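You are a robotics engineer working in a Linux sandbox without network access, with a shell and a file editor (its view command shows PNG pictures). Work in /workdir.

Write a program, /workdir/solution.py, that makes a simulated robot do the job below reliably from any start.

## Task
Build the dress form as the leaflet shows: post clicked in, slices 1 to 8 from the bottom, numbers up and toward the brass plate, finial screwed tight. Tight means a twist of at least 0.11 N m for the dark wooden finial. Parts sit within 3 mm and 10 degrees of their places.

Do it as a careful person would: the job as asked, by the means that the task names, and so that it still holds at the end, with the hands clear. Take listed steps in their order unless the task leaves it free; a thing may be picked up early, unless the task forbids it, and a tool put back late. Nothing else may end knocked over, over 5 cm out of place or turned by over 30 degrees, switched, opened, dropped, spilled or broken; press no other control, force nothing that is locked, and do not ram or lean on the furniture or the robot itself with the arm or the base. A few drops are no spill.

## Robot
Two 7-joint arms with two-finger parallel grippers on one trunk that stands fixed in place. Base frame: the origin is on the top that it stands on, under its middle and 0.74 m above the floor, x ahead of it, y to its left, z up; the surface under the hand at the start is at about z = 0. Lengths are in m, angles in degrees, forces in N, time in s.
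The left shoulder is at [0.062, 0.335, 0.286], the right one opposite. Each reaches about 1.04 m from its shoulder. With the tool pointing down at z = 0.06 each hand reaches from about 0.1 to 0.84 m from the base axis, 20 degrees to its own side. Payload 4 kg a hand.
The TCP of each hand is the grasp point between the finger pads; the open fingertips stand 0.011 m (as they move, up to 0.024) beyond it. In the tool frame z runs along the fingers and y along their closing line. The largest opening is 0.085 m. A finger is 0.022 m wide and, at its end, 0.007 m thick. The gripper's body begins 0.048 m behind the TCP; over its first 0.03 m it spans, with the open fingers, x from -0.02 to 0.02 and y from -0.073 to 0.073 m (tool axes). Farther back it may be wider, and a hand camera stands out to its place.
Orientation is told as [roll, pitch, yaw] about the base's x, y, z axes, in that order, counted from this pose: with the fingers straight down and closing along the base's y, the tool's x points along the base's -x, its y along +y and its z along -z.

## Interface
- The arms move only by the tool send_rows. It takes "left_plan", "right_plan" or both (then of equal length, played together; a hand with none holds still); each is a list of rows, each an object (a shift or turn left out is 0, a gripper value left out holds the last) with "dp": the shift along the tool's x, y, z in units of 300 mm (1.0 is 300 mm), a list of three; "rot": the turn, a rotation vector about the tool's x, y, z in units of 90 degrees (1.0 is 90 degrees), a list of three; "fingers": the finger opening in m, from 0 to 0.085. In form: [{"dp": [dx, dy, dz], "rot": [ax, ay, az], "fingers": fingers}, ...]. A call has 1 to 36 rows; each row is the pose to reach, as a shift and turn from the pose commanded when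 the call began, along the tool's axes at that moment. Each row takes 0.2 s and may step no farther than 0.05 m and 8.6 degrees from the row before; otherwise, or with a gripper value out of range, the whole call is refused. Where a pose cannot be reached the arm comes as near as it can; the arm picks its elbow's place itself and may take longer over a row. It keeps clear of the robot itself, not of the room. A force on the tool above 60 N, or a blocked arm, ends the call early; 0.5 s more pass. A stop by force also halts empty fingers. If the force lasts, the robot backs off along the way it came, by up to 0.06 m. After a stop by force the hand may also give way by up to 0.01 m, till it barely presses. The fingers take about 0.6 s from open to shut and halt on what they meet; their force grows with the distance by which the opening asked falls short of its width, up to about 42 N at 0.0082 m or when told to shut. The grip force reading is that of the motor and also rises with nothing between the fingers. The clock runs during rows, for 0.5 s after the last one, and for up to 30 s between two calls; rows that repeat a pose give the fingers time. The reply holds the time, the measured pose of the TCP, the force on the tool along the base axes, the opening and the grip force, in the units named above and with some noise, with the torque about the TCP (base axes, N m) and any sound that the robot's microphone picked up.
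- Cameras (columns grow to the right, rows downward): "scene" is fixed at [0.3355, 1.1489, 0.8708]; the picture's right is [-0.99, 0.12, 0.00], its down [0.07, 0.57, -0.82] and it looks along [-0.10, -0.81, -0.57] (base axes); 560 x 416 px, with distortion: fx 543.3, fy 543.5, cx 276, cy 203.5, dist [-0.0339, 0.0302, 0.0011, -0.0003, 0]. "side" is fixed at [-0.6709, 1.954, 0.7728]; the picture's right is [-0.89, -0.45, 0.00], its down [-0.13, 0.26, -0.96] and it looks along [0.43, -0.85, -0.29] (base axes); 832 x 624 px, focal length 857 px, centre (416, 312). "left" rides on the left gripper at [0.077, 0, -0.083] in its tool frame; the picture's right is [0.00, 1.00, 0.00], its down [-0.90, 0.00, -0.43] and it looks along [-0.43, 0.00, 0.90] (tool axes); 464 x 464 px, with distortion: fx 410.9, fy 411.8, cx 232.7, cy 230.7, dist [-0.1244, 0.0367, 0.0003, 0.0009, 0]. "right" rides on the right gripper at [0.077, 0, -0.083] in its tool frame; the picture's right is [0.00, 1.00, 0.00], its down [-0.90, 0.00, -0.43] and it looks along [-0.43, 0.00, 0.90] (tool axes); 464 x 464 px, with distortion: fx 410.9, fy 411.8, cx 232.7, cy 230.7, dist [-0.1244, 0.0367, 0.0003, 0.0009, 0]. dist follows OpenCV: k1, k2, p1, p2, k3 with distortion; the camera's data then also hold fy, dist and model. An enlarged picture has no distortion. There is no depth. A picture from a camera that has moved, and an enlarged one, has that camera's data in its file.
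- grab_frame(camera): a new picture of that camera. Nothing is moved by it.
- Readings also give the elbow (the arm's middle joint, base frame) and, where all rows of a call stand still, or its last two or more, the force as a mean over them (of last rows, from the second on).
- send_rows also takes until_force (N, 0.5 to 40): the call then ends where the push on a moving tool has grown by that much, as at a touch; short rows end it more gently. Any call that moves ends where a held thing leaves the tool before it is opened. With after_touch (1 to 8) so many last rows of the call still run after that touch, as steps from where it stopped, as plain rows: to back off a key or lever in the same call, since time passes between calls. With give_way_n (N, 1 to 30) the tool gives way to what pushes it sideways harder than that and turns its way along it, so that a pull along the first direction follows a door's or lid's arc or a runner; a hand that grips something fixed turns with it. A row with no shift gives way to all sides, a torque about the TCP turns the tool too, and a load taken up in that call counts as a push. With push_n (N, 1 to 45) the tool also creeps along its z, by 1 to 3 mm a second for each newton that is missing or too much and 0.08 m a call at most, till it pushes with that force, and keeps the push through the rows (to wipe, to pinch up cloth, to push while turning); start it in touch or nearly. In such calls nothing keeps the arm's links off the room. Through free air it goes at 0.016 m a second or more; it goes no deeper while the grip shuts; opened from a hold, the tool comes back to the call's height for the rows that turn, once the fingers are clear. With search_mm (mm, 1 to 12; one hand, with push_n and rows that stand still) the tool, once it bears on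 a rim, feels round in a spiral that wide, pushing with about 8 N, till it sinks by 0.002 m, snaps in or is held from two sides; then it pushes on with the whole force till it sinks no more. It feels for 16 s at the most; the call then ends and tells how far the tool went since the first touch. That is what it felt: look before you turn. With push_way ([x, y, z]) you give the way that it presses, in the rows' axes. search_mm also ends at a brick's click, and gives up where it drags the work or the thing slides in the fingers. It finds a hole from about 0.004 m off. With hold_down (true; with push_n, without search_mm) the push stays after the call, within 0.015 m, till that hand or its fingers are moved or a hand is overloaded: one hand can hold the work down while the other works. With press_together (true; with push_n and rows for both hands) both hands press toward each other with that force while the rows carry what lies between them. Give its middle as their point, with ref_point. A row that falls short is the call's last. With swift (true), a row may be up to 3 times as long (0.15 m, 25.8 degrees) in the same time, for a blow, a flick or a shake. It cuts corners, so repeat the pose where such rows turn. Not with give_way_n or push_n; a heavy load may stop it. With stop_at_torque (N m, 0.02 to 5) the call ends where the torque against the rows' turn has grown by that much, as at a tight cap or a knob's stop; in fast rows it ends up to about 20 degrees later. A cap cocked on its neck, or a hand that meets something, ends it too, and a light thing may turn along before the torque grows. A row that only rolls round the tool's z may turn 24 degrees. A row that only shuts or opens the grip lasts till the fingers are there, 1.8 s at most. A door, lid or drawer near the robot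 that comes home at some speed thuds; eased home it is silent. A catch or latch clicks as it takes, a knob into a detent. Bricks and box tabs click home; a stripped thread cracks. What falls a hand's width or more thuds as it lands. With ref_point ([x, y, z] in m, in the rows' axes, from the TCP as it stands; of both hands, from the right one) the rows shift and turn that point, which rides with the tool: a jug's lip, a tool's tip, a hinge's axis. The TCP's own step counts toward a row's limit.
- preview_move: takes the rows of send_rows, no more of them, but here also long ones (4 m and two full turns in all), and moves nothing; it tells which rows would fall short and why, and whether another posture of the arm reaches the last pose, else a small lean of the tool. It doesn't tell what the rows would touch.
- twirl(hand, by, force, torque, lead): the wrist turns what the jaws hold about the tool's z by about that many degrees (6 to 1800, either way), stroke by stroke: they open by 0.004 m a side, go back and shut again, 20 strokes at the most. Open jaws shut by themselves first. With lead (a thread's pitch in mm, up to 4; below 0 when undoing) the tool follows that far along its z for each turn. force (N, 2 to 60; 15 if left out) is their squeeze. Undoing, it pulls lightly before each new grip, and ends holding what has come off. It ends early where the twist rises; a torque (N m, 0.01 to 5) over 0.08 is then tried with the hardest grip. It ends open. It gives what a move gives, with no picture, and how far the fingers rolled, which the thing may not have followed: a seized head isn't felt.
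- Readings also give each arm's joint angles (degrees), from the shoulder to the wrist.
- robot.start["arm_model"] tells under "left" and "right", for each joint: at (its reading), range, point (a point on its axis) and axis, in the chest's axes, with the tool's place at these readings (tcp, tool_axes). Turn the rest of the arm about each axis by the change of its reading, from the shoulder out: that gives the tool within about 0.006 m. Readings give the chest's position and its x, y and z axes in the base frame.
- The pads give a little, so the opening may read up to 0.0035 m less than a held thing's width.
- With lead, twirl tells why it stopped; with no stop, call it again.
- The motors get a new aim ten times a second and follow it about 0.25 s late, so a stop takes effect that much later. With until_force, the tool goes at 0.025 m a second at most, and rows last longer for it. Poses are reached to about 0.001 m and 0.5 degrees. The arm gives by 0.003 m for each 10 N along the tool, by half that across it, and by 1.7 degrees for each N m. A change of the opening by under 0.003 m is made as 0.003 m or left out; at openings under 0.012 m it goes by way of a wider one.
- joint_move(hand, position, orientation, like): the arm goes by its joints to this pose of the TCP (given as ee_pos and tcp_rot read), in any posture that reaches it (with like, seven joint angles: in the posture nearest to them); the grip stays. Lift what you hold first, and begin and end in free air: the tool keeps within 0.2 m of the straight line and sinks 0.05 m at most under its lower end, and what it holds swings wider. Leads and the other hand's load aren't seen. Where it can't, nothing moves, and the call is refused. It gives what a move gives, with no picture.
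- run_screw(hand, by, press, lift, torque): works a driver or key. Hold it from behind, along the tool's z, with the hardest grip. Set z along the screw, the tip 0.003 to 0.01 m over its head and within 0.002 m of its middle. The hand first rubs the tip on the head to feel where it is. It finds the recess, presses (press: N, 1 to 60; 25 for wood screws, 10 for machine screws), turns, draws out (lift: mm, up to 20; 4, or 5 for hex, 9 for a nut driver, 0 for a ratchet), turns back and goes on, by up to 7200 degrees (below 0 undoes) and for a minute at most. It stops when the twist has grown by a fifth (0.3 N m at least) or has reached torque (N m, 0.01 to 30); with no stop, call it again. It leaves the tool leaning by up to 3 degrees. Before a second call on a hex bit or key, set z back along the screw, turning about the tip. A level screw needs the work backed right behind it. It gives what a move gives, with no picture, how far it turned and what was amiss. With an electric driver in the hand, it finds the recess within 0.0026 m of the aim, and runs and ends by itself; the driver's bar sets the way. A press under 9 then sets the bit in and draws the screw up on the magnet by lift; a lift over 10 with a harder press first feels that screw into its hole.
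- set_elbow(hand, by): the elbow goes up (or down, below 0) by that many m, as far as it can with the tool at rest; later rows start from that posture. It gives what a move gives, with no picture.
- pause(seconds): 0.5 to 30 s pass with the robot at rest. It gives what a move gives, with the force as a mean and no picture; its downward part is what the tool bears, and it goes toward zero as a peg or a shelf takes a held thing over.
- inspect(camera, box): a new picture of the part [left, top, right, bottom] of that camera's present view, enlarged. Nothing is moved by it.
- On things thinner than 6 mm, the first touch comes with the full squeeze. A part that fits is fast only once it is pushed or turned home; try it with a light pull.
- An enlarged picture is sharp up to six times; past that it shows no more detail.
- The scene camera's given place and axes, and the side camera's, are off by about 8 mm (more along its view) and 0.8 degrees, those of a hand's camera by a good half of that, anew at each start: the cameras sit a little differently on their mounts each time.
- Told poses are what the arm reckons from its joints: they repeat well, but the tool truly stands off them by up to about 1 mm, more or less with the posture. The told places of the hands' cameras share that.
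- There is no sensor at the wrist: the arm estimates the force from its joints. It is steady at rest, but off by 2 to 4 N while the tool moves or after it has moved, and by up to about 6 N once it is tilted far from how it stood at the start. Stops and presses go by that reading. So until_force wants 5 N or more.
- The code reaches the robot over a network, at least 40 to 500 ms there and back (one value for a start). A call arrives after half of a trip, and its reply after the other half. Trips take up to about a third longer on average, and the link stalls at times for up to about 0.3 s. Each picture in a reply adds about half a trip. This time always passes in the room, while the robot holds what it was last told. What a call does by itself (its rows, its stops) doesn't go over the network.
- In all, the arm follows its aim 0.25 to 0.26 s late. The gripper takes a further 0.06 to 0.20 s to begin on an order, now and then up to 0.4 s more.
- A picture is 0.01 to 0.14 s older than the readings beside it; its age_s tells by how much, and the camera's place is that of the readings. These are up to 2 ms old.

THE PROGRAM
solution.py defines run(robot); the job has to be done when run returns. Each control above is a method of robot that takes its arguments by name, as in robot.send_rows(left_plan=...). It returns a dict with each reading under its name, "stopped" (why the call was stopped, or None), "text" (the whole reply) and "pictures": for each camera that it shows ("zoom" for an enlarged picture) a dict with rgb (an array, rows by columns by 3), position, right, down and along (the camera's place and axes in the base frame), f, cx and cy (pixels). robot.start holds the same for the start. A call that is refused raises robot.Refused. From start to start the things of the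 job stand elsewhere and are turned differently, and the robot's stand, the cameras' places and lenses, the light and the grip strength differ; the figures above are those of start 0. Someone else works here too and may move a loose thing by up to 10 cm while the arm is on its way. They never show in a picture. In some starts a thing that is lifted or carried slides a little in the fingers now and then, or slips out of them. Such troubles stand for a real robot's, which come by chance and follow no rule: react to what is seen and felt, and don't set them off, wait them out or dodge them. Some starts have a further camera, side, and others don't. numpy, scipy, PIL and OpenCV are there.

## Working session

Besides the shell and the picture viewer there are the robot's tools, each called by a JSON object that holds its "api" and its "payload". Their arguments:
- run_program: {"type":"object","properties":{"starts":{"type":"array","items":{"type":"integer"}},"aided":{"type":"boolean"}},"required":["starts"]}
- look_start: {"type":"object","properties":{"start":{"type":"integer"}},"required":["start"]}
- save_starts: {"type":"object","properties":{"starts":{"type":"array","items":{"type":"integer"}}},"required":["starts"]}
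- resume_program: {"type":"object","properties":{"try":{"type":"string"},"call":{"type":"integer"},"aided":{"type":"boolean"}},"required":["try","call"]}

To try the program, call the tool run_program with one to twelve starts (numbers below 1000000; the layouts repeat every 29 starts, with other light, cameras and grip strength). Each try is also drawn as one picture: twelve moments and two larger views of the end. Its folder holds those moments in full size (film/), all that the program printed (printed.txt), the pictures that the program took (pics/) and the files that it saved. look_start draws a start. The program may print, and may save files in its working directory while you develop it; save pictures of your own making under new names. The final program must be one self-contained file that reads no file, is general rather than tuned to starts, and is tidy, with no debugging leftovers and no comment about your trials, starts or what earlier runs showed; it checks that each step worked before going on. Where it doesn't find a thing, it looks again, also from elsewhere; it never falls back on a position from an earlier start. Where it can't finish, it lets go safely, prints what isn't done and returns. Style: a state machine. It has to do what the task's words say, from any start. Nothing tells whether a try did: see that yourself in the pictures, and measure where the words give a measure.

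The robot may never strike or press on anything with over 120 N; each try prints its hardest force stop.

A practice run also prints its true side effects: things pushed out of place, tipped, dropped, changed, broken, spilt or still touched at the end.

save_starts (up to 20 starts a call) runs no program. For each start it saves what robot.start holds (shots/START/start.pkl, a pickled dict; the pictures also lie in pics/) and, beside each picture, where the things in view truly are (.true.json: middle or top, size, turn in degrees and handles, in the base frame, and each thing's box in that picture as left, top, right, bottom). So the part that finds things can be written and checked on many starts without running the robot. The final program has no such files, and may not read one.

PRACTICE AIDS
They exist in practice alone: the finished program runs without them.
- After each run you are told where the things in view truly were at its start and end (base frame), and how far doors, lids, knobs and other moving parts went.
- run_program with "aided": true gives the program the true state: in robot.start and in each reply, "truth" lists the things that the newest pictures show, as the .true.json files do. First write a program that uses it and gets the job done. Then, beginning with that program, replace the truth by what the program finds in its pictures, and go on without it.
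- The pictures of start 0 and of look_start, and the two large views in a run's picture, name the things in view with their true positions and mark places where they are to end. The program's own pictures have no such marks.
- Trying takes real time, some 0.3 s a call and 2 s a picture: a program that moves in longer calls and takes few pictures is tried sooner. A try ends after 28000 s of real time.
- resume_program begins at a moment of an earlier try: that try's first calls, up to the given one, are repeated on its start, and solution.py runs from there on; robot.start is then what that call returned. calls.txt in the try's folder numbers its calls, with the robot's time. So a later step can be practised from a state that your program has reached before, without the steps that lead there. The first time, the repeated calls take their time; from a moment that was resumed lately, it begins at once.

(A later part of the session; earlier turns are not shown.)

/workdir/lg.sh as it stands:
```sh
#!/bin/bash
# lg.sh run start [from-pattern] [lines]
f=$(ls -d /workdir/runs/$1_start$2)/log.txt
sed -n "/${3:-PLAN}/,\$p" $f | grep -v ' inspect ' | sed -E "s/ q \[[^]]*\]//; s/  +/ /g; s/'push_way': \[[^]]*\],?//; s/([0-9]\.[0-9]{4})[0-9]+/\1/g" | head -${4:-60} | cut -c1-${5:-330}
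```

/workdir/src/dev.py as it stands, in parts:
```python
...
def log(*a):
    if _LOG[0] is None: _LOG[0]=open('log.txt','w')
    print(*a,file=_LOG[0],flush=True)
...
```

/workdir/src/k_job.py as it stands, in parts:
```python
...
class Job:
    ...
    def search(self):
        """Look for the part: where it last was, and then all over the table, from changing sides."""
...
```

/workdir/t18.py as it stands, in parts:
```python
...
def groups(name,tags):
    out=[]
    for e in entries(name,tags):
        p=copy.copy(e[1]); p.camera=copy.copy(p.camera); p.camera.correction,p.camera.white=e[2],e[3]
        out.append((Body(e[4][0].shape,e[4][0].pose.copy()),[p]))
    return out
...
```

{"api": "run_program", "payload": {"starts": [164,165,166,167,168,169,170,171,172,173]}}

```text
start 164: the program ran to its end; ended at 1102 s after 431 calls; force stops 0; side effects: none; picture: runs/025_start164/film.png
truly, at the start (base frame, m): dress form foot middle [0.265, -0.122, 0.014], turned -82.0 degrees; long dark sleeve middle [0.421, 0.24, 0.022], turned 66.0 degrees; dress form slice middle [0.249, -0.437, 0.017], turned -152.0 degrees; dress form slice middle [0.361, 0.158, 0.017], turned 90.0 degrees; dress form slice middle [0.234, 0.019, 0.017], turned 176.0 degrees; dress form slice middle [0.356, -0.33, 0.017], turned 169.0 degrees; dress form slice middle [0.263, 0.211, 0.017], turned 66.0 degrees; dress form slice middle [0.366, -0.418, 0.017], turned 82.0 degrees; dress form slice middle [0.341, 0.041, 0.017], turned 79.0 degrees; dress form slice middle [0.27, -0.292, 0.017], turned -84.0 degrees; short pale neck middle [0.444, -0.378, 0.017], turned -108.0 degrees; brass neck disc middle [0.502, -0.464, 0.008], turned 1.0 degrees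; flat metal post middle [0.45, -0.022, 0.015], turned 88.0 degrees; dark wooden finial middle [0.433, -0.226, 0.022], turned -10.0 degrees; post board middle [0.358, 0.095, 0.016], turned -90.0 degrees; dress form leaflet middle [0.613, -0.093, 0.133], turned -93.0 degrees
truly, at the end (base frame, m): dress form foot middle [0.256, -0.111, 0.014], turned -17.0 degrees; long dark sleeve middle [0.257, -0.111, 0.05], turned -99.0 degrees; dress form slice middle [0.257, -0.11, 0.077], turned -17.0 degrees; dress form slice middle [0.256, -0.11, 0.095], turned -17.0 degrees; dress form slice middle [0.257, -0.11, 0.113], turned -17.0 degrees; dress form slice middle [0.256, -0.112, 0.131], turned -17.0 degrees; dress form slice middle [0.255, -0.114, 0.149], turned -17.0 degrees; dress form slice middle [0.255, -0.115, 0.166], turned -17.0 degrees; dress form slice middle [0.255, -0.114, 0.184], turned -18.0 degrees; dress form slice middle [0.256, -0.11, 0.202], turned -19.0 degrees; short pale neck middle [0.256, -0.111, 0.22], turned -92.0 degrees; brass neck disc middle [0.256, -0.111, 0.233], turned 155.0 degrees; flat metal post middle [0.256, -0.111, 0.128], turned 163.0 degrees; dark wooden finial middle [0.256, -0.111, 0.254], turned -106.0 degrees
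finial: it is not screwed down tight
The dress form is built.

start 165: the program ran to its end; ended at 1078 s after 463 calls; force stops 0; side effects: none; picture: runs/025_start165/film.png
truly, at the start (base frame, m): dress form foot middle [0.273, -0.025, 0.014], turned -15.0 degrees; long dark sleeve middle [0.504, 0.224, 0.022], turned 33.0 degrees; dress form slice middle [0.224, -0.373, 0.016], turned -161.0 degrees; dress form slice middle [0.345, 0.274, 0.017], turned -127.0 degrees; dress form slice middle [0.238, 0.14, 0.017], turned 179.0 degrees; dress form slice middle [0.334, -0.22, 0.017], turned -24.0 degrees; dress form slice middle [0.215, 0.254, 0.015], turned 119.0 degrees; dress form slice middle [0.39, -0.315, 0.017], turned -10.0 degrees; dress form slice middle [0.359, 0.132, 0.017], turned -86.0 degrees; dress form slice middle [0.214, -0.226, 0.015], turned -38.0 degrees; short pale neck middle [0.444, -0.114, 0.013], turned -37.0 degrees; brass neck disc middle [0.497, -0.285, 0.009], turned 12.0 degrees; flat metal post middle [0.459, 0.309, 0.015], turned 118.0 degrees; dark wooden finial middle [0.459, -0.199, 0.022], turned -6.0 degrees; dress form leaflet middle [0.624, -0.031, 0.133], turned -91.0 degrees; finial board middle [0.358, -0.255, 0.009], turned -90.0 degrees
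truly, at the end (base frame, m): dress form foot middle [0.273, -0.026, 0.014], turned -17.0 degrees; long dark sleeve middle [0.272, -0.025, 0.05], turned 175.0 degrees; dress form slice middle [0.273, -0.024, 0.077], turned -17.0 degrees; dress form slice middle [0.272, -0.025, 0.095], turned -17.0 degrees; dress form slice middle [0.273, -0.024, 0.113], turned -17.0 degrees; dress form slice middle [0.272, -0.028, 0.131], turned -17.0 degrees; dress form slice middle [0.272, -0.03, 0.149], turned -17.0 degrees; dress form slice middle [0.272, -0.03, 0.167], turned -17.0 degrees; dress form slice middle [0.272, -0.028, 0.185], turned -16.0 degrees; dress form slice middle [0.273, -0.025, 0.203], turned -16.0 degrees; short pale neck middle [0.273, -0.026, 0.221], turned -49.0 degrees; brass neck disc middle [0.273, -0.025, 0.234], turned 55.0 degrees; flat metal post middle [0.273, -0.026, 0.128], turned -17.0 degrees; dark wooden finial middle [0.273, -0.026, 0.255], turned 28.0 degrees
finial: the fingers did not get hold of it
The dress form is built.

start 166: the program ran to its end; ended at 1100 s after 471 calls; force stops 0; side effects: none; picture: runs/025_start166/film.png
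truly, at the start (base frame, m): dress form foot middle [0.256, -0.129, 0.014], turned 4.0 degrees; long dark sleeve middle [0.519, 0.174, 0.015], turned -95.0 degrees; dress form slice middle [0.215, -0.39, 0.015], turned -172.0 degrees; dress form slice middle [0.362, 0.194, 0.017], turned 59.0 degrees; dress form slice middle [0.271, 0.033, 0.017], turned -82.0 degrees; dress form slice middle [0.361, -0.292, 0.017], turned -100.0 degrees; dress form slice middle [0.246, 0.144, 0.017], turned -40.0 degrees; dress form slice middle [0.324, -0.417, 0.017], turned 95.0 degrees; dress form slice middle [0.359, 0.032, 0.017], turned -86.0 degrees; dress form slice middle [0.274, -0.262, 0.017], turned -121.0 degrees; short pale neck middle [0.466, -0.458, 0.017], turned 149.0 degrees; brass neck disc middle [0.483, -0.338, 0.012], turned 30.0 degrees; flat metal post middle [0.49, 0.091, 0.015], turned 0.0 degrees; dark wooden finial middle [0.403, -0.226, 0.022], turned -98.0 degrees; post board middle [0.358, 0.095, 0.016], turned -90.0 degrees; dress form leaflet middle [0.631, -0.141, 0.133], turned -88.0 degrees
truly, at the end (base frame, m): dress form foot middle [0.257, -0.129, 0.014], turned 1.0 degrees; long dark sleeve middle [0.257, -0.128, 0.05], turned 127.0 degrees; dress form slice middle [0.256, -0.128, 0.077], turned 2.0 degrees; dress form slice middle [0.256, -0.128, 0.095], turned 2.0 degrees; dress form slice middle [0.256, -0.128, 0.113], turned 2.0 degrees; dress form slice middle [0.257, -0.131, 0.131], turned 2.0 degrees; dress form slice middle [0.257, -0.133, 0.149], turned 2.0 degrees; dress form slice middle [0.257, -0.133, 0.167], turned 2.0 degrees; dress form slice middle [0.257, -0.132, 0.185], turned 1.0 degrees; dress form slice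 middle [0.257, -0.129, 0.203], turned 2.0 degrees; short pale neck middle [0.256, -0.129, 0.221], turned 131.0 degrees; brass neck disc middle [0.256, -0.129, 0.234], turned 58.0 degrees; flat metal post middle [0.257, -0.129, 0.128], turned 2.0 degrees; dark wooden finial middle [0.257, -0.129, 0.255], turned 48.0 degrees
sleeve: it does not lie where it did
The dress form is built.

start 167: the program ran to its end; ended at 1093 s after 458 calls; force stops 0; side effects: none; picture: runs/025_start167/film.png
truly, at the start (base frame, m): dress form foot middle [0.235, -0.132, 0.014], turned 154.0 degrees; long dark sleeve middle [0.423, -0.006, 0.026], turned 12.0 degrees; dress form slice middle [0.245, -0.464, 0.017], turned 158.0 degrees; dress form slice middle [0.362, 0.194, 0.017], turned -148.0 degrees; dress form slice middle [0.225, 0.045, 0.017], turned -91.0 degrees; dress form slice middle [0.353, -0.269, 0.017], turned 33.0 degrees; dress form slice middle [0.236, 0.184, 0.017], turned -14.0 degrees; dress form slice middle [0.366, -0.381, 0.017], turned -166.0 degrees; dress form slice middle [0.359, 0.032, 0.017], turned -86.0 degrees; dress form slice middle [0.27, -0.292, 0.017], turned -84.0 degrees; short pale neck middle [0.469, -0.215, 0.014], turned -137.0 degrees; brass neck disc middle [0.46, -0.32, 0.012], turned 68.0 degrees; flat metal post middle [0.491, 0.017, 0.015], turned -161.0 degrees; dark wooden finial middle [0.447, -0.437, 0.022], turned -14.0 degrees; dress form leaflet middle [0.623, -0.13, 0.133], turned -90.0 degrees; post board middle [0.358, 0.095, 0.016], turned -90.0 degrees
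truly, at the end (base frame, m): dress form foot middle [0.235, -0.131, 0.014], turned 150.0 degrees; long dark sleeve middle [0.234, -0.132, 0.05], turned -19.0 degrees; dress form slice middle [0.234, -0.132, 0.077], turned 150.0 degrees; dress form slice middle [0.234, -0.132, 0.095], turned 150.0 degrees; dress form slice middle [0.234, -0.132, 0.113], turned 150.0 degrees; dress form slice middle [0.236, -0.13, 0.131], turned 151.0 degrees; dress form slice middle [0.237, -0.128, 0.149], turned 150.0 degrees; dress form slice middle [0.237, -0.127, 0.167], turned 150.0 degrees; dress form slice middle [0.237, -0.128, 0.185], turned 150.0 degrees; dress form slice middle [0.235, -0.131, 0.203], turned 150.0 degrees; short pale neck middle [0.235, -0.132, 0.221], turned 165.0 degrees; brass neck disc middle [0.236, -0.131, 0.234], turned 99.0 degrees; flat metal post middle [0.235, -0.131, 0.128], turned -30.0 degrees; dark wooden finial middle [0.235, -0.131, 0.255], turned 16.0 degrees
finial: the fingers did not get hold of it
The dress form is built.

start 168: the program ran to its end; ended at 991 s after 423 calls; force stops 0; side effects: none; picture: runs/025_start168/film.png
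truly, at the start (base frame, m): dress form foot middle [0.256, -0.077, 0.014], turned -74.0 degrees; long dark sleeve middle [0.511, 0.15, 0.015], turned 95.0 degrees; dress form slice middle [0.241, -0.375, 0.017], turned 142.0 degrees; dress form slice middle [0.362, 0.205, 0.017], turned 90.0 degrees; dress form slice middle [0.272, 0.08, 0.017], turned -82.0 degrees; dress form slice middle [0.35, -0.213, 0.017], turned 137.0 degrees; dress form slice middle [0.267, 0.205, 0.017], turned -96.0 degrees; dress form slice middle [0.374, -0.386, 0.017], turned 3.0 degrees; dress form slice middle [0.36, 0.08, 0.017], turned -86.0 degrees; dress form slice middle [0.27, -0.242, 0.017], turned -84.0 degrees; short pale neck middle [0.478, -0.392, 0.017], turned 21.0 degrees; brass neck disc middle [0.438, -0.282, 0.012], turned -33.0 degrees; flat metal post middle [0.446, 0.015, 0.015], turned -90.0 degrees; dark wooden finial middle [0.42, -0.097, 0.013], turned -14.0 degrees; dress form leaflet middle [0.632, -0.083, 0.133], turned -90.0 degrees; post board middle [0.359, 0.142, 0.016], turned -90.0 degrees
truly, at the end (base frame, m): dress form foot middle [0.256, -0.077, 0.014], turned -74.0 degrees; long dark sleeve middle [0.255, -0.076, 0.05], turned -39.0 degrees; dress form slice middle [0.257, -0.076, 0.077], turned -74.0 degrees; dress form slice middle [0.257, -0.077, 0.095], turned -74.0 degrees; dress form slice middle [0.257, -0.077, 0.113], turned -75.0 degrees; dress form slice middle [0.255, -0.077, 0.131], turned -75.0 degrees; dress form slice middle [0.252, -0.078, 0.149], turned -73.0 degrees; dress form slice middle [0.252, -0.078, 0.167], turned -73.0 degrees; dress form slice middle [0.253, -0.078, 0.185], turned -75.0 degrees; dress form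 slice middle [0.256, -0.077, 0.203], turned -74.0 degrees; short pale neck middle [0.256, -0.076, 0.221], turned 87.0 degrees; brass neck disc middle [0.256, -0.077, 0.234], turned -70.0 degrees; flat metal post middle [0.256, -0.077, 0.128], turned 106.0 degrees; dark wooden finial middle [0.256, -0.077, 0.255], turned -22.0 degrees
slice 2: it does not lie where it did
slice 2: there is no way to take it
The dress form is built.

start 169: the program ran to its end; ended at 1126 s after 494 calls; force stops 0; side effects: none; picture: runs/025_start169/film.png
truly, at the start (base frame, m): dress form foot middle [0.226, -0.234, 0.014], turned 5.0 degrees; long dark sleeve middle [0.472, -0.099, 0.026], turned 137.0 degrees; dress form slice middle [0.239, -0.521, 0.017], turned 163.0 degrees; dress form slice middle [0.361, 0.102, 0.017], turned 105.0 degrees; dress form slice middle [0.271, -0.067, 0.017], turned -82.0 degrees; dress form slice middle [0.371, -0.439, 0.017], turned 77.0 degrees; dress form slice middle [0.259, 0.111, 0.017], turned 84.0 degrees; dress form slice middle [0.358, -0.545, 0.017], turned 0.0 degrees; dress form slice middle [0.359, -0.068, 0.017], turned -86.0 degrees; dress form slice middle [0.224, -0.384, 0.016], turned -75.0 degrees; short pale neck middle [0.481, -0.596, 0.013], turned -53.0 degrees; brass neck disc middle [0.451, -0.488, 0.012], turned 118.0 degrees; flat metal post middle [0.476, -0.035, 0.015], turned -149.0 degrees; dark wooden finial middle [0.448, -0.333, 0.022], turned 55.0 degrees; finial board middle [0.358, -0.455, 0.009], turned -90.0 degrees; dress form leaflet middle [0.623, -0.23, 0.133], turned -90.0 degrees
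truly, at the end (base frame, m): dress form foot middle [0.227, -0.234, 0.014], turned 5.0 degrees; long dark sleeve middle [0.227, -0.235, 0.05], turned 98.0 degrees; dress form slice middle [0.226, -0.233, 0.077], turned 6.0 degrees; dress form slice middle [0.226, -0.234, 0.095], turned 5.0 degrees; dress form slice middle [0.226, -0.233, 0.113], turned 6.0 degrees; dress form slice middle [0.227, -0.236, 0.131], turned 5.0 degrees; dress form slice middle [0.227, -0.238, 0.149], turned 5.0 degrees; dress form slice middle [0.227, -0.239, 0.167], turned 5.0 degrees; dress form slice middle [0.227, -0.238, 0.185], turned 4.0 degrees; dress form slice middle [0.226, -0.235, 0.203], turned 5.0 degrees; short pale neck middle [0.227, -0.235, 0.221], turned -38.0 degrees; brass neck disc middle [0.226, -0.235, 0.234], turned 136.0 degrees; flat metal post middle [0.227, -0.234, 0.128], turned 5.0 degrees; dark wooden finial middle [0.227, -0.234, 0.255], turned -40.0 degrees
slice 3: it slipped out of the fingers
slice 8: it slipped out of the fingers
The dress form is built.

start 170: the program ran to its end; ended at 979 s after 448 calls; force stops 0; side effects: none; picture: runs/025_start170/film.png
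truly, at the start (base frame, m): dress form foot middle [0.326, -0.061, 0.014], turned -90.0 degrees; long dark sleeve middle [0.468, 0.051, 0.026], turned -74.0 degrees; dress form slice middle [0.236, -0.399, 0.017], turned 155.0 degrees; dress form slice middle [0.34, 0.241, 0.017], turned -157.0 degrees; dress form slice middle [0.268, 0.103, 0.017], turned -110.0 degrees; dress form slice middle [0.372, -0.284, 0.017], turned 99.0 degrees; dress form slice middle [0.214, 0.238, 0.015], turned -150.0 degrees; dress form slice middle [0.351, -0.405, 0.017], turned 82.0 degrees; dress form slice middle [0.359, 0.082, 0.017], turned -86.0 degrees; dress form slice middle [0.271, -0.239, 0.017], turned 129.0 degrees; short pale neck middle [0.495, -0.444, 0.015], turned -8.0 degrees; brass neck disc middle [0.48, -0.35, 0.012], turned -171.0 degrees; flat metal post middle [0.489, 0.198, 0.015], turned -161.0 degrees; dark wooden finial middle [0.509, -0.138, 0.013], turned -95.0 degrees; dress form leaflet middle [0.623, -0.08, 0.133], turned -90.0 degrees; post board middle [0.358, 0.145, 0.016], turned -90.0 degrees
truly, at the end (base frame, m): dress form foot middle [0.325, -0.061, 0.014], turned -95.0 degrees; long dark sleeve middle [0.326, -0.061, 0.05], turned -89.0 degrees; dress form slice middle [0.327, -0.061, 0.077], turned -96.0 degrees; dress form slice middle [0.326, -0.061, 0.095], turned -95.0 degrees; dress form slice middle [0.327, -0.061, 0.113], turned -95.0 degrees; dress form slice middle [0.324, -0.061, 0.131], turned -95.0 degrees; dress form slice middle [0.321, -0.06, 0.149], turned -97.0 degrees; dress form slice middle [0.321, -0.061, 0.167], turned -96.0 degrees; dress form slice middle [0.322, -0.061, 0.185], turned -95.0 degrees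; dress form slice middle [0.325, -0.061, 0.203], turned -95.0 degrees; short pale neck middle [0.325, -0.06, 0.221], turned 59.0 degrees; brass neck disc middle [0.325, -0.06, 0.234], turned -127.0 degrees; flat metal post middle [0.325, -0.061, 0.128], turned 85.0 degrees; dark wooden finial middle [0.325, -0.061, 0.255], turned -109.0 degrees
slice 6: the fingers did not get hold of it
The dress form is built.

start 171: the program ran to its end; ended at 1117 s after 408 calls; force stops 0; side effects: none; picture: runs/025_start171/film.png
truly, at the start (base frame, m): dress form foot middle [0.316, -0.081, 0.014], turned -179.0 degrees; long dark sleeve middle [0.473, 0.262, 0.026], turned -19.0 degrees; dress form slice middle [0.254, -0.413, 0.017], turned 144.0 degrees; dress form slice middle [0.361, 0.208, 0.017], turned 90.0 degrees; dress form slice middle [0.241, 0.057, 0.017], turned 32.0 degrees; dress form slice middle [0.361, -0.242, 0.017], turned -100.0 degrees; dress form slice middle [0.265, 0.167, 0.017], turned 15.0 degrees; dress form slice middle [0.39, -0.357, 0.017], turned -67.0 degrees; dress form slice middle [0.411, 0.06, 0.017], turned 115.0 degrees; dress form slice middle [0.27, -0.242, 0.017], turned -84.0 degrees; short pale neck middle [0.487, -0.406, 0.017], turned -41.0 degrees; brass neck disc middle [0.462, -0.162, 0.008], turned 70.0 degrees; flat metal post middle [0.45, 0.205, 0.132], turned -90.0 degrees; dark wooden finial middle [0.477, -0.292, 0.022], turned -55.0 degrees; dress form leaflet middle [0.615, -0.106, 0.133], turned -91.0 degrees; post board middle [0.358, 0.145, 0.016], turned -90.0 degrees
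truly, at the end (base frame, m): dress form foot middle [0.316, -0.081, 0.014], turned -179.0 degrees; long dark sleeve middle [0.316, -0.082, 0.05], turned -39.0 degrees; dress form slice middle [0.315, -0.083, 0.077], turned 179.0 degrees; dress form slice middle [0.315, -0.082, 0.095], turned 179.0 degrees; dress form slice middle [0.316, -0.082, 0.113], turned 180.0 degrees; dress form slice middle [0.315, -0.08, 0.131], turned 179.0 degrees; dress form slice middle [0.316, -0.077, 0.149], turned 178.0 degrees; dress form slice middle [0.316, -0.077, 0.167], turned 179.0 degrees; dress form slice middle [0.316, -0.078, 0.185], turned 179.0 degrees; dress form slice middle [0.316, -0.081, 0.203], turned 179.0 degrees; short pale neck middle [0.316, -0.082, 0.221], turned 38.0 degrees; brass neck disc middle [0.316, -0.082, 0.234], turned 40.0 degrees; flat metal post middle [0.316, -0.081, 0.128], turned -1.0 degrees; dark wooden finial middle [0.316, -0.081, 0.255], turned 74.0 degrees
The dress form is built.

start 172: the program ran to its end; ended at 921 s after 404 calls; force stops 0; side effects: none; picture: runs/025_start172/film.png
truly, at the start (base frame, m): dress form foot middle [0.308, 0.03, 0.014], turned 94.0 degrees; long dark sleeve middle [0.474, 0.183, 0.026], turned -141.0 degrees; dress form slice middle [0.263, -0.299, 0.017], turned 113.0 degrees; dress form slice middle [0.359, 0.33, 0.017], turned 92.0 degrees; dress form slice middle [0.249, 0.227, 0.017], turned -97.0 degrees; dress form slice middle [0.39, -0.11, 0.017], turned 77.0 degrees; dress form slice middle [0.264, 0.327, 0.017], turned -94.0 degrees; dress form slice middle [0.366, -0.268, 0.017], turned 82.0 degrees; dress form slice middle [0.361, 0.204, 0.017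], turned -84.0 degrees; dress form slice middle [0.243, -0.116, 0.017], turned -154.0 degrees; short pale neck middle [0.449, -0.344, 0.014], turned -1.0 degrees; brass neck disc middle [0.498, -0.257, 0.009], turned -8.0 degrees; flat metal post middle [0.49, 0.351, 0.015], turned 89.0 degrees; dark wooden finial middle [0.47, -0.126, 0.022], turned 165.0 degrees; dress form leaflet middle [0.623, 0.029, 0.133], turned -91.0 degrees; post board middle [0.358, 0.267, 0.016], turned -88.0 degrees
truly, at the end (base frame, m): dress form foot middle [0.308, 0.031, 0.014], turned 91.0 degrees; long dark sleeve middle [0.309, 0.031, 0.05], turned -150.0 degrees; dress form slice middle [0.307, 0.032, 0.077], turned 92.0 degrees; dress form slice middle [0.308, 0.032, 0.095], turned 91.0 degrees; dress form slice middle [0.308, 0.031, 0.113], turned 91.0 degrees; dress form slice middle [0.31, 0.031, 0.131], turned 90.0 degrees; dress form slice middle [0.313, 0.031, 0.149], turned 91.0 degrees; dress form slice middle [0.313, 0.031, 0.167], turned 91.0 degrees; dress form slice middle [0.312, 0.031, 0.185], turned 92.0 degrees; dress form slice middle [0.309, 0.031, 0.203], turned 91.0 degrees; short pale neck middle [0.309, 0.03, 0.221], turned 121.0 degrees; brass neck disc middle [0.309, 0.031, 0.234], turned 26.0 degrees; flat metal post middle [0.308, 0.031, 0.128], turned -89.0 degrees; dark wooden finial middle [0.308, 0.031, 0.255], turned -13.0 degrees
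slice 8: it is not seen on its seat
The dress form is built.

start 173: the program ran to its end; ended at 1043 s after 466 calls; force stops 0; side effects: none; picture: runs/025_start173/film.png
truly, at the start (base frame, m): dress form foot middle [0.254, -0.079, 0.014], turned 172.0 degrees; long dark sleeve middle [0.373, 0.042, 0.026], turned 82.0 degrees; dress form slice middle [0.18, -0.393, 0.017], turned -140.0 degrees; dress form slice middle [0.293, 0.256, 0.017], turned -103.0 degrees; dress form slice middle [0.263, 0.073, 0.017], turned -86.0 degrees; dress form slice middle [0.31, -0.231, 0.017], turned -101.0 degrees; dress form slice middle [0.166, 0.169, 0.014], turned -94.0 degrees; dress form slice middle [0.32, -0.346, 0.017], turned -154.0 degrees; dress form slice middle [0.359, 0.115, 0.017], turned -172.0 degrees; dress form slice middle [0.23, -0.235, 0.017], turned -82.0 degrees; short pale neck middle [0.415, -0.418, 0.017], turned 151.0 degrees; brass neck disc middle [0.426, -0.367, 0.012], turned 166.0 degrees; flat metal post middle [0.454, 0.211, 0.01], turned 1.0 degrees; dark wooden finial middle [0.422, -0.264, 0.022], turned -134.0 degrees; dress form leaflet middle [0.577, -0.045, 0.133], turned -91.0 degrees; post board middle [0.308, 0.145, 0.016], turned -90.0 degrees
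truly, at the end (base frame, m): dress form foot middle [0.254, -0.079, 0.014], turned 171.0 degrees; long dark sleeve middle [0.254, -0.08, 0.05], turned 51.0 degrees; dress form slice middle [0.254, -0.08, 0.077], turned 170.0 degrees; dress form slice middle [0.254, -0.08, 0.095], turned 170.0 degrees; dress form slice middle [0.254, -0.08, 0.113], turned 170.0 degrees; dress form slice middle [0.254, -0.077, 0.131], turned 169.0 degrees; dress form slice middle [0.254, -0.075, 0.149], turned 169.0 degrees; dress form slice middle [0.254, -0.075, 0.167], turned 169.0 degrees; dress form slice middle [0.254, -0.077, 0.185], turned 170.0 degrees; dress form slice middle [0.254, -0.079, 0.203], turned 170.0 degrees; short pale neck middle [0.255, -0.079, 0.221], turned -139.0 degrees; brass neck disc middle [0.255, -0.079, 0.234], turned 135.0 degrees; flat metal post middle [0.254, -0.079, 0.128], turned 170.0 degrees; dark wooden finial middle [0.254, -0.079, 0.255], turned -96.0 degrees
finial: it does not lie where it did
The dress form is built.
```

```bash
cd /workdir && ./lg.sh 025 164 'STATE screw_on' 50 330 | grep -v "joint "; python3 sm.py 025 | cut -c1-420
```

```text
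STATE screw_on finial 398
 399 send_ r 777.5 [0.2988, -0.1863, 0.3134] [-1.3, -50.1, 119.0] F [2.7, 0.4, -1.9] w 0.0452 0.1 
SEATED finial 0.76 [ 0.7255 -0.1734 -0.6249] [-0.6695 0.6963 0.7822]
 402 send_ r 785.6 [0.2651, -0.1217, 0.2748] [0.1, -0.1, 158.0] F [0.0, 4.5, -0.8] w 0.0452 0.1 {'until_force': 7.0} 
 403 twirl r 851.3 [0.2649, -0.1215, 0.2723] [-0.5, -0.2, -148.6] F [0.9, 0.8, -3.5] w 0.0405 0.0 {'by': 720, 'force': 20, 'torque': 0.15, 'lead': 1.0} ['fingers rolled: 666.0', 'strokes: 5']
 404 twirl r 900.0 [0.2647, -0.1215, 0.2708] [0.9, 0.3, 31.1] F [1.2, 2.1, -1.6] w 0.0396 0.1 {'by': 720, 'force': 20, 'torque': 0.15, 'lead': 1.0} ['fingers rolled: 720.0', 'strokes: 5']
 405 twirl r 958.0 [0.2636, -0.1205, 0.2694] [1.5, 0.0, 30.7] F [0.5, 2.0, -1.7] w 0.0407 0.1 {'by': 720, 'force': 20, 'torque': 0.15, 'lead': 1.0} ['fingers rolled: 720.0', 'strokes: 5']
 406 twirl r 1010.4 [0.2674, -0.1198, 0.272] [-1.6, -1.6, 158.2] F [0.4, 2.8, -1.5] w 0.04 0.1 {'by': 720, 'force': 20, 'torque': 0.15, 'lead': 1.0} ['fingers rolled: 401.0', 'strokes: 5', 'stopped: the twist at the wrist rose to the torque asked for']
 407 twirl r 1026.1 [0.2722, -0.123, 0.2689] [-1.5, -1.9, 142.8] F [3.6, 0.8, -1.0] w 0.0 40.9 {'by': 30, 'force': 20, 'torque': 0.2, 'lead': 1.0} ['fingers rolled: 1.0', 'strokes: 1', 'stopped: the grip shut on nothing']
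 408 twirl r 1040.5 [0.276, -0.1273, 0.2661] [-0.9, -1.6, 127.8] F [3.1, 1.3, -0.4] w 0.0 41.3 {'by': 30, 'force': 20, 'torque': 0.15, 'lead': 1.0} ['fingers rolled: 11.0', 'strokes: 1', 'stopped: the grip shut on nothing']
 409 send_ r 1041.9 [0.276, -0.1272, 0.266] [-1.0, -1.6, 127.8] F [1.7, 1.4, -0.6] w 0.0452 0.0 
 410 send_ r 1043.5 [0.2761, -0.1295, 0.3361] [-1.1, -1.6, 127.8] F [0.4, 3.3, -0.7] w 0.0452 0.1 
SEATED finial 0.44 [ 0.2088 -0.8674 0.8878] [-0.077 0.5669 -0.1195]
TROUBLE finial it is not screwed down tight
STATE recover finial 411
STATE choose finial 411
STATE check_form finial 411
form at [ 0.257 -0.1099 -0. ] -17.6682 0.7362
STATE choose finial 417
STATE screw_on finial 417
 418 send_ r 1059.2 [0.0184, -0.171, 0.3626] [26.5, 58.8, -131.4] F [1.0, 3.5, 2.0] w 0.0452 0.1 
SEATED finial 0.78 [ 0.4742 -2.0156 -5.0375] [ 1.1592 1.8296 -0.7193]
SEATED finial 0.82 [-0.216 -1.3375 -0.4433] [1.8505 3.2774 0.4596]
 423 send_ r 1070.4 [0.257, -0.1111, 0.2693] [0.3, 0.1, 132.6] F [0.9, 2.2, -1.3] w 0.0452 0.1 {'until_force': 7.0} 
 424 twirl r 1081.8 [0.2569, -0.1112, 0.2695] [0.3, 0.1, 131.4] F [0.8, 4.0, -1.8] w 0.0392 0.1 {'by': 720, 'force': 20, 'torque': 0.15, 'lead': 1.0} ['fingers rolled: 1.0', 'strokes: 2', 'stopped: the twist at the wrist rose to the torque asked for']
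 425 twirl r 1093.3 [0.2569, -0.1112, 0.2697] [0.3, 0.1, 127.4] F [0.9, 2.2, -1.1] w 0.0392 0.1 {'by': 30, 'force': 20, 'torque': 0.2, 'lead': 1.0} ['fingers rolled: 1.0', 'strokes: 2', 'stopped: the twist at the wrist rose to the torque asked for']
 426 send_ r 1094.2 [0.2568, -0.1111, 0.2696] [0.3, 0.1, 127.4] F [1.0, 2.3, -1.1] w 0.0452 0.0 
 427 send_ r 1095.8 [0.2569, -0.1108, 0.3401] [0.2, 0.1, 127.5] F [1.3, 3.9, -1.8] w 0.0452 0.1 
SEATED finial 0.82 [-0.3086 0.0812 -0.8981] [0.7941 0.7157 0.1588]
STATE finish finial 428
172(L27) po:l-25/154 snap25 s2:hand0.87[0,0,7,0,-2,0] s2:hand0.86[2,0,6,0,-1,0] s3:r-35/177 s8:seat0.73[0,-1,4,-1,0,0] !310 slice 8 it is not seen on its seat; fi:block tw720 tw720 tw416* tw1* | The dress form is built.
168(L23) po:block snap25 !152 slice 2 it does not lie where it did; !164 slice 2 there is no way to take it; s8:seat0.8[0,-1,3,-1,0,0] di:block tw720 tw720 tw402* tw1* | The dress form is built.
171(L26) po:hand0.65[1,0,-5,0,0,0] snap32 s4:r-35/155 fi:block tw720 tw720 tw402* tw2* | The dress form is built.
167(L22) snap32 s2:r0/168R s3:r-10/270R s4:l-30/156 fi:r65/135R !409 finial the fingers did not get hold of it; tw720 tw720 tw483* tw0* | The dress form is built.
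173(L28) po:l-95/144R po:hand0.51[0,1,-3,-1,1,0] snap18 s5:r10/247R di:block di:block !414 finial it does not lie where it did; fi:r-30/242 tw720 tw720 tw412* tw1* | The dress form is built.
169(L24) snap25 s1:r-40/171R s3:l0/161R s3:<the held thing left the tool> !208 slice 3 it slipped out of the fingers; s3:r-40/179 s8:r-40/271 s8:<the held thing left the tool> !338 slice 8 it slipped out of the fingers; ref ref ref fi:block fi:block fi:block fi:block fi:block fi:block fi:block tw720 tw720 tw402* tw2* | The dress form is built.
170(L25) snap25 !244 slice 6 the fingers did not get hold of it; s8:hand0.77[0,0,-1,1,-6,0] fi:l90/278R ref fi:block fi:block fi:block fi:block fi:block fi:block fi:block tw720 tw720 tw620* tw0* | The dress form is built.
165(L20) po:l-95/126R ref snap25 s1:l-15/163R s3:hand0.87[3,-1,10,-3,0,0] s8:seat0.64[1,0,3,0,1,0] fi:r75/289R !398 finial the fingers did not get hold of it; fi:r70/429R tw720 tw720 tw451* tw0* | The dress form is built.
166(L21) po:r110/126R po:hand0.19[4,0,3,0,1,0] po:block snap25 !119 sleeve it does not lie where it did; sl:l-90/160R s1:r-45/186R s3:r0/159R s3:hand0.9[3,-1,8,-3,0,0] s4:seat0.73[-3,0,1,0,0,-2] s8:hand0.77[1,0,8,-1,1,-2] tw720 tw720 tw419* tw1* | The dress form is built.
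164(L19) po:hand0.47[1,0,4,0,3,0] po:hand0.52[2,1,-6,-1,-2,0] po:hand0.66[2,0,-6,0,-1,0] snap18 s3:hand0.91[3,1,11,-2,0,0] ref s8:hand0.81[0,-1,9,1,-4,-2] di:block tw666 tw720 tw720 tw401* tw1* tw11* fi:seat0.44[0,-1,1,0,1,0] !398 finial it is not screwed down tight; fi:seat0.78[0,-2,-5,1,2,-1] tw1* tw1* | The dress form is built.
```

```bash
cd /workdir && python3 - <<'E'
from PIL import Image
im=Image.open('runs/025_start164/film.png'); im.crop((0,600,1280,1000)).save('my/s1.png')
E
grep -E "^ +(39[89]|40[0-8]) " runs/025_start164/log.txt | grep -o "^ *[0-9]* [a-z_]* r\| q \[[^]]*\]" | paste - - ; python3 - <<'E'
import glob,re
for d in sorted(glob.glob('/workdir/runs/019_*')+glob.glob('/workdir/runs/025_*')+glob.glob('/workdir/runs/018_*')):
    out=[]
    for l in open(d+'/log.txt'):
        if ' twirl ' in l:
            m=re.search(r'\[(\S+), (\S+), (\S+)\] \[(\S+), (\S+), (\S+)\]',l); v=list(map(float,m.groups()))
            if not out: v0=v; q=re.search(r'q (\[.*?\])',l)[1]
            out.append(f"({(v[0]-v0[0])*1e3:.1f},{(v[1]-v0[1])*1e3:.1f},{v[2]*1e3:.0f}|{v[3]},{v[4]})")
    if out: print(d[-3:],q,*out[:4])
E
```

```text
   398 inspect r	   399 send_ r
 q [-8, 13, 2, 112, -37, 91, -37]	   400 joint r
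 q [-45, -10, -76, 100, -9, 82, -51]	   401 inspect r
   402 send_ r	 q [-60, -11, -91, 110, -12, 69, -47]
   403 twirl r	 q [-71, -4, -108, 111, -5, 67, -3]
   404 twirl r	 q [-77, -52, -59, 111, -43, 99, -125]
   405 twirl r	 q [-78, -53, -58, 112, -44, 100, -123]
   406 twirl r	 q [-61, -16, -85, 111, -19, 70, -38]
   407 twirl r	 q [-64, -20, -82, 112, -23, 72, -47]
   408 twirl r	 q [-66, -24, -79, 112, -27, 74, -56]
146 [41, 15, -8, 95, 2, 69, -60] (0.0,0.0,272|-0.1,0.1) (0.0,-0.5,271|-0.1,0.1) (0.6,-0.5,270|-0.8,0.5) (0.9,-0.5,270|-1.0,0.5)
147 [25, 3, -14, 110, 0, 66, -68] (0.0,0.0,273|-0.8,-0.5) (-0.3,0.0,272|-0.7,-0.2) (0.3,0.0,270|-0.7,-0.8) (0.3,-0.4,270|-0.6,-0.7)
148 [53, 47, -31, 46, 22, 91, 104] (0.0,0.0,274|-0.1,0.1) (-0.8,-0.3,273|0.2,0.5) (-0.6,0.5,272|1.0,0.8) (-0.4,0.9,272|1.1,0.8)
149 [59, 49, -18, 38, 13, 94, 85] (0.0,0.0,273|1.1,-0.2) (-0.6,-0.4,272|1.3,-0.2) (-1.4,-0.4,271|2.1,0.4) (-1.2,-0.4,271|2.0,0.4)
150 [58, 13, -5, 98, 1, 68, -78] (0.0,0.0,273|-0.1,-0.2) (-0.2,0.0,272|0.0,0.0) (0.2,-0.3,271|-0.7,-0.2) (0.5,0.0,271|-0.9,-0.2)
151 [10, -5, -10, 117, 0, 67, -40] (0.0,0.0,273|0.2,0.2) (-0.7,0.4,271|0.3,0.1) (-0.3,0.2,269|1.0,0.2) (-0.7,0.8,269|-0.3,0.8)
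152 [40, 37, -42, 68, 24, 83, 107] (0.0,0.0,275|0.6,0.0) (-0.2,-0.5,274|0.7,-0.8) (-0.9,0.7,273|-0.1,-1.4) (-1.0,2.0,273|0.6,-1.5)
153 [21, 9, -33, 105, 5, 67, 126] (0.0,0.0,272|-0.1,-0.2) (0.8,0.1,270|-0.5,0.4) (-0.2,0.4,270|1.2,0.4) (-0.3,0.6,270|1.3,0.4)
154 [53, 45, -34, 51, 23, 89, 98] (0.0,0.0,272|0.4,-0.4) (0.4,0.5,270|0.1,-0.5) (-1.1,0.0,269|0.2,-0.3) (-0.6,-0.4,269|-0.9,-0.2)
155 [52, 11, -7, 100, 1, 68, -122] (0.0,0.0,273|0.0,-0.3) (-0.4,1.1,272|-0.9,-0.9) (-0.3,0.8,272|-0.1,0.9) (-0.1,0.8,272|-0.2,1.0)
158 [52, 8, -10, 103, 1, 68, -64] (0.0,0.0,274|0.7,-0.1) (0.3,0.3,272|0.3,0.0) (0.2,0.3,272|1.2,0.0) (0.2,0.5,272|1.3,0.0)
159 [41, 7, -19, 104, 3, 68, -34] (0.0,0.0,275|0.6,0.0) (0.2,-0.2,272|0.7,-0.2) (0.0,0.0,271|1.0,0.8) (-0.4,0.0,271|0.9,0.7)
160 [33, 7, -2, 104, 0, 67, -81] (0.0,0.0,274|-0.1,-0.3) (-0.2,-0.6,272|-0.1,-0.2) (-0.6,-0.9,270|0.0,-0.3) (-0.9,-0.9,270|0.0,-0.3)
161 [38, 39, -40, 64, 24, 83, 110] (0.0,0.0,274|-0.2,-0.4) (0.3,-0.2,273|-0.8,-0.1) (-0.2,-0.1,272|-0.7,0.9) (-0.4,-0.3,272|-0.9,0.9)
162 [68, 15, 26, 96, -7, 70, -64] (0.0,0.0,275|0.2,-0.3) (-0.1,0.2,274|0.6,-0.5) (1.1,0.7,273|1.6,-0.4) (1.0,0.8,273|1.6,-0.4)
163 [12, -4, -10, 117, -1, 67, -36] (0.0,0.0,273|0.1,-0.4) (0.2,0.0,271|-0.1,-0.1) (0.0,0.2,268|0.0,-0.2) (-1.9,0.3,268|-0.3,-0.4)
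164 [-71, -4, -108, 111, -5, 67, -3] (0.0,0.0,272|-0.5,-0.2) (-0.2,0.0,271|0.9,0.3) (-1.3,1.0,269|1.5,0.0) (2.5,1.7,272|-1.6,-1.6)
165 [52, 11, -3, 100, 1, 69, -70] (0.0,0.0,274|0.5,0.0) (0.8,0.1,272|1.2,-0.3) (0.4,0.2,272|-0.4,-1.1) (0.5,0.2,272|-0.8,-1.1)
166 [28, 0, -16, 113, 0, 67, -130] (0.0,0.0,273|0.3,0.4) (0.0,0.1,270|0.2,-0.5) (0.4,0.2,269|-1.1,-0.4) (0.4,0.1,269|-1.1,-0.4)
167 [29, -2, -18, 115, 0, 67, -43] (0.0,0.0,274|0.8,0.3) (-0.3,-0.2,270|0.7,0.2) (-0.7,0.3,268|1.2,-0.1) (-1.1,0.3,268|1.2,-0.1)
168 [31, 29, -53, 85, 24, 76, 108] (0.0,0.0,274|-0.1,-0.4) (0.3,-0.2,273|-1.0,-0.8) (-0.1,0.0,272|-0.6,-1.1) (-0.1,0.1,272|-0.6,-1.1)
169 [60, 44, -33, 51, 23, 89, 88] (0.0,0.0,275|0.1,-0.2) (-0.5,0.2,273|-0.7,-0.5) (0.2,0.1,273|-1.1,-0.7) (0.2,0.1,273|-1.2,-0.7)
170 [29, 30, -43, 80, 21, 78, 106] (0.0,0.0,274|0.8,0.1) (-1.5,1.0,272|1.5,-0.5) (-1.5,1.0,271|-0.7,-1.4) (-1.7,0.9,271|-0.9,-1.4)
171 [27, 10, -20, 102, 4, 68, -79] (0.0,0.0,275|0.2,0.3) (0.4,0.1,274|1.2,0.7) (0.0,0.4,272|0.9,0.8) (0.0,0.3,272|1.0,0.8)
172 [14, 19, -48, 96, 15, 71, 79] (0.0,0.0,274|0.5,-0.3) (1.2,-0.3,272|1.4,-0.7) (1.4,0.9,272|2.5,-0.2) (1.4,0.8,272|2.5,0.0)
173 [33, 4, -19, 108, 1, 67, -63] (0.0,0.0,274|-0.1,-0.3) (-0.1,-0.2,272|-0.3,-0.3) (0.8,-0.2,271|-0.6,-0.2) (1.0,-0.3,271|-0.5,-0.1)
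```

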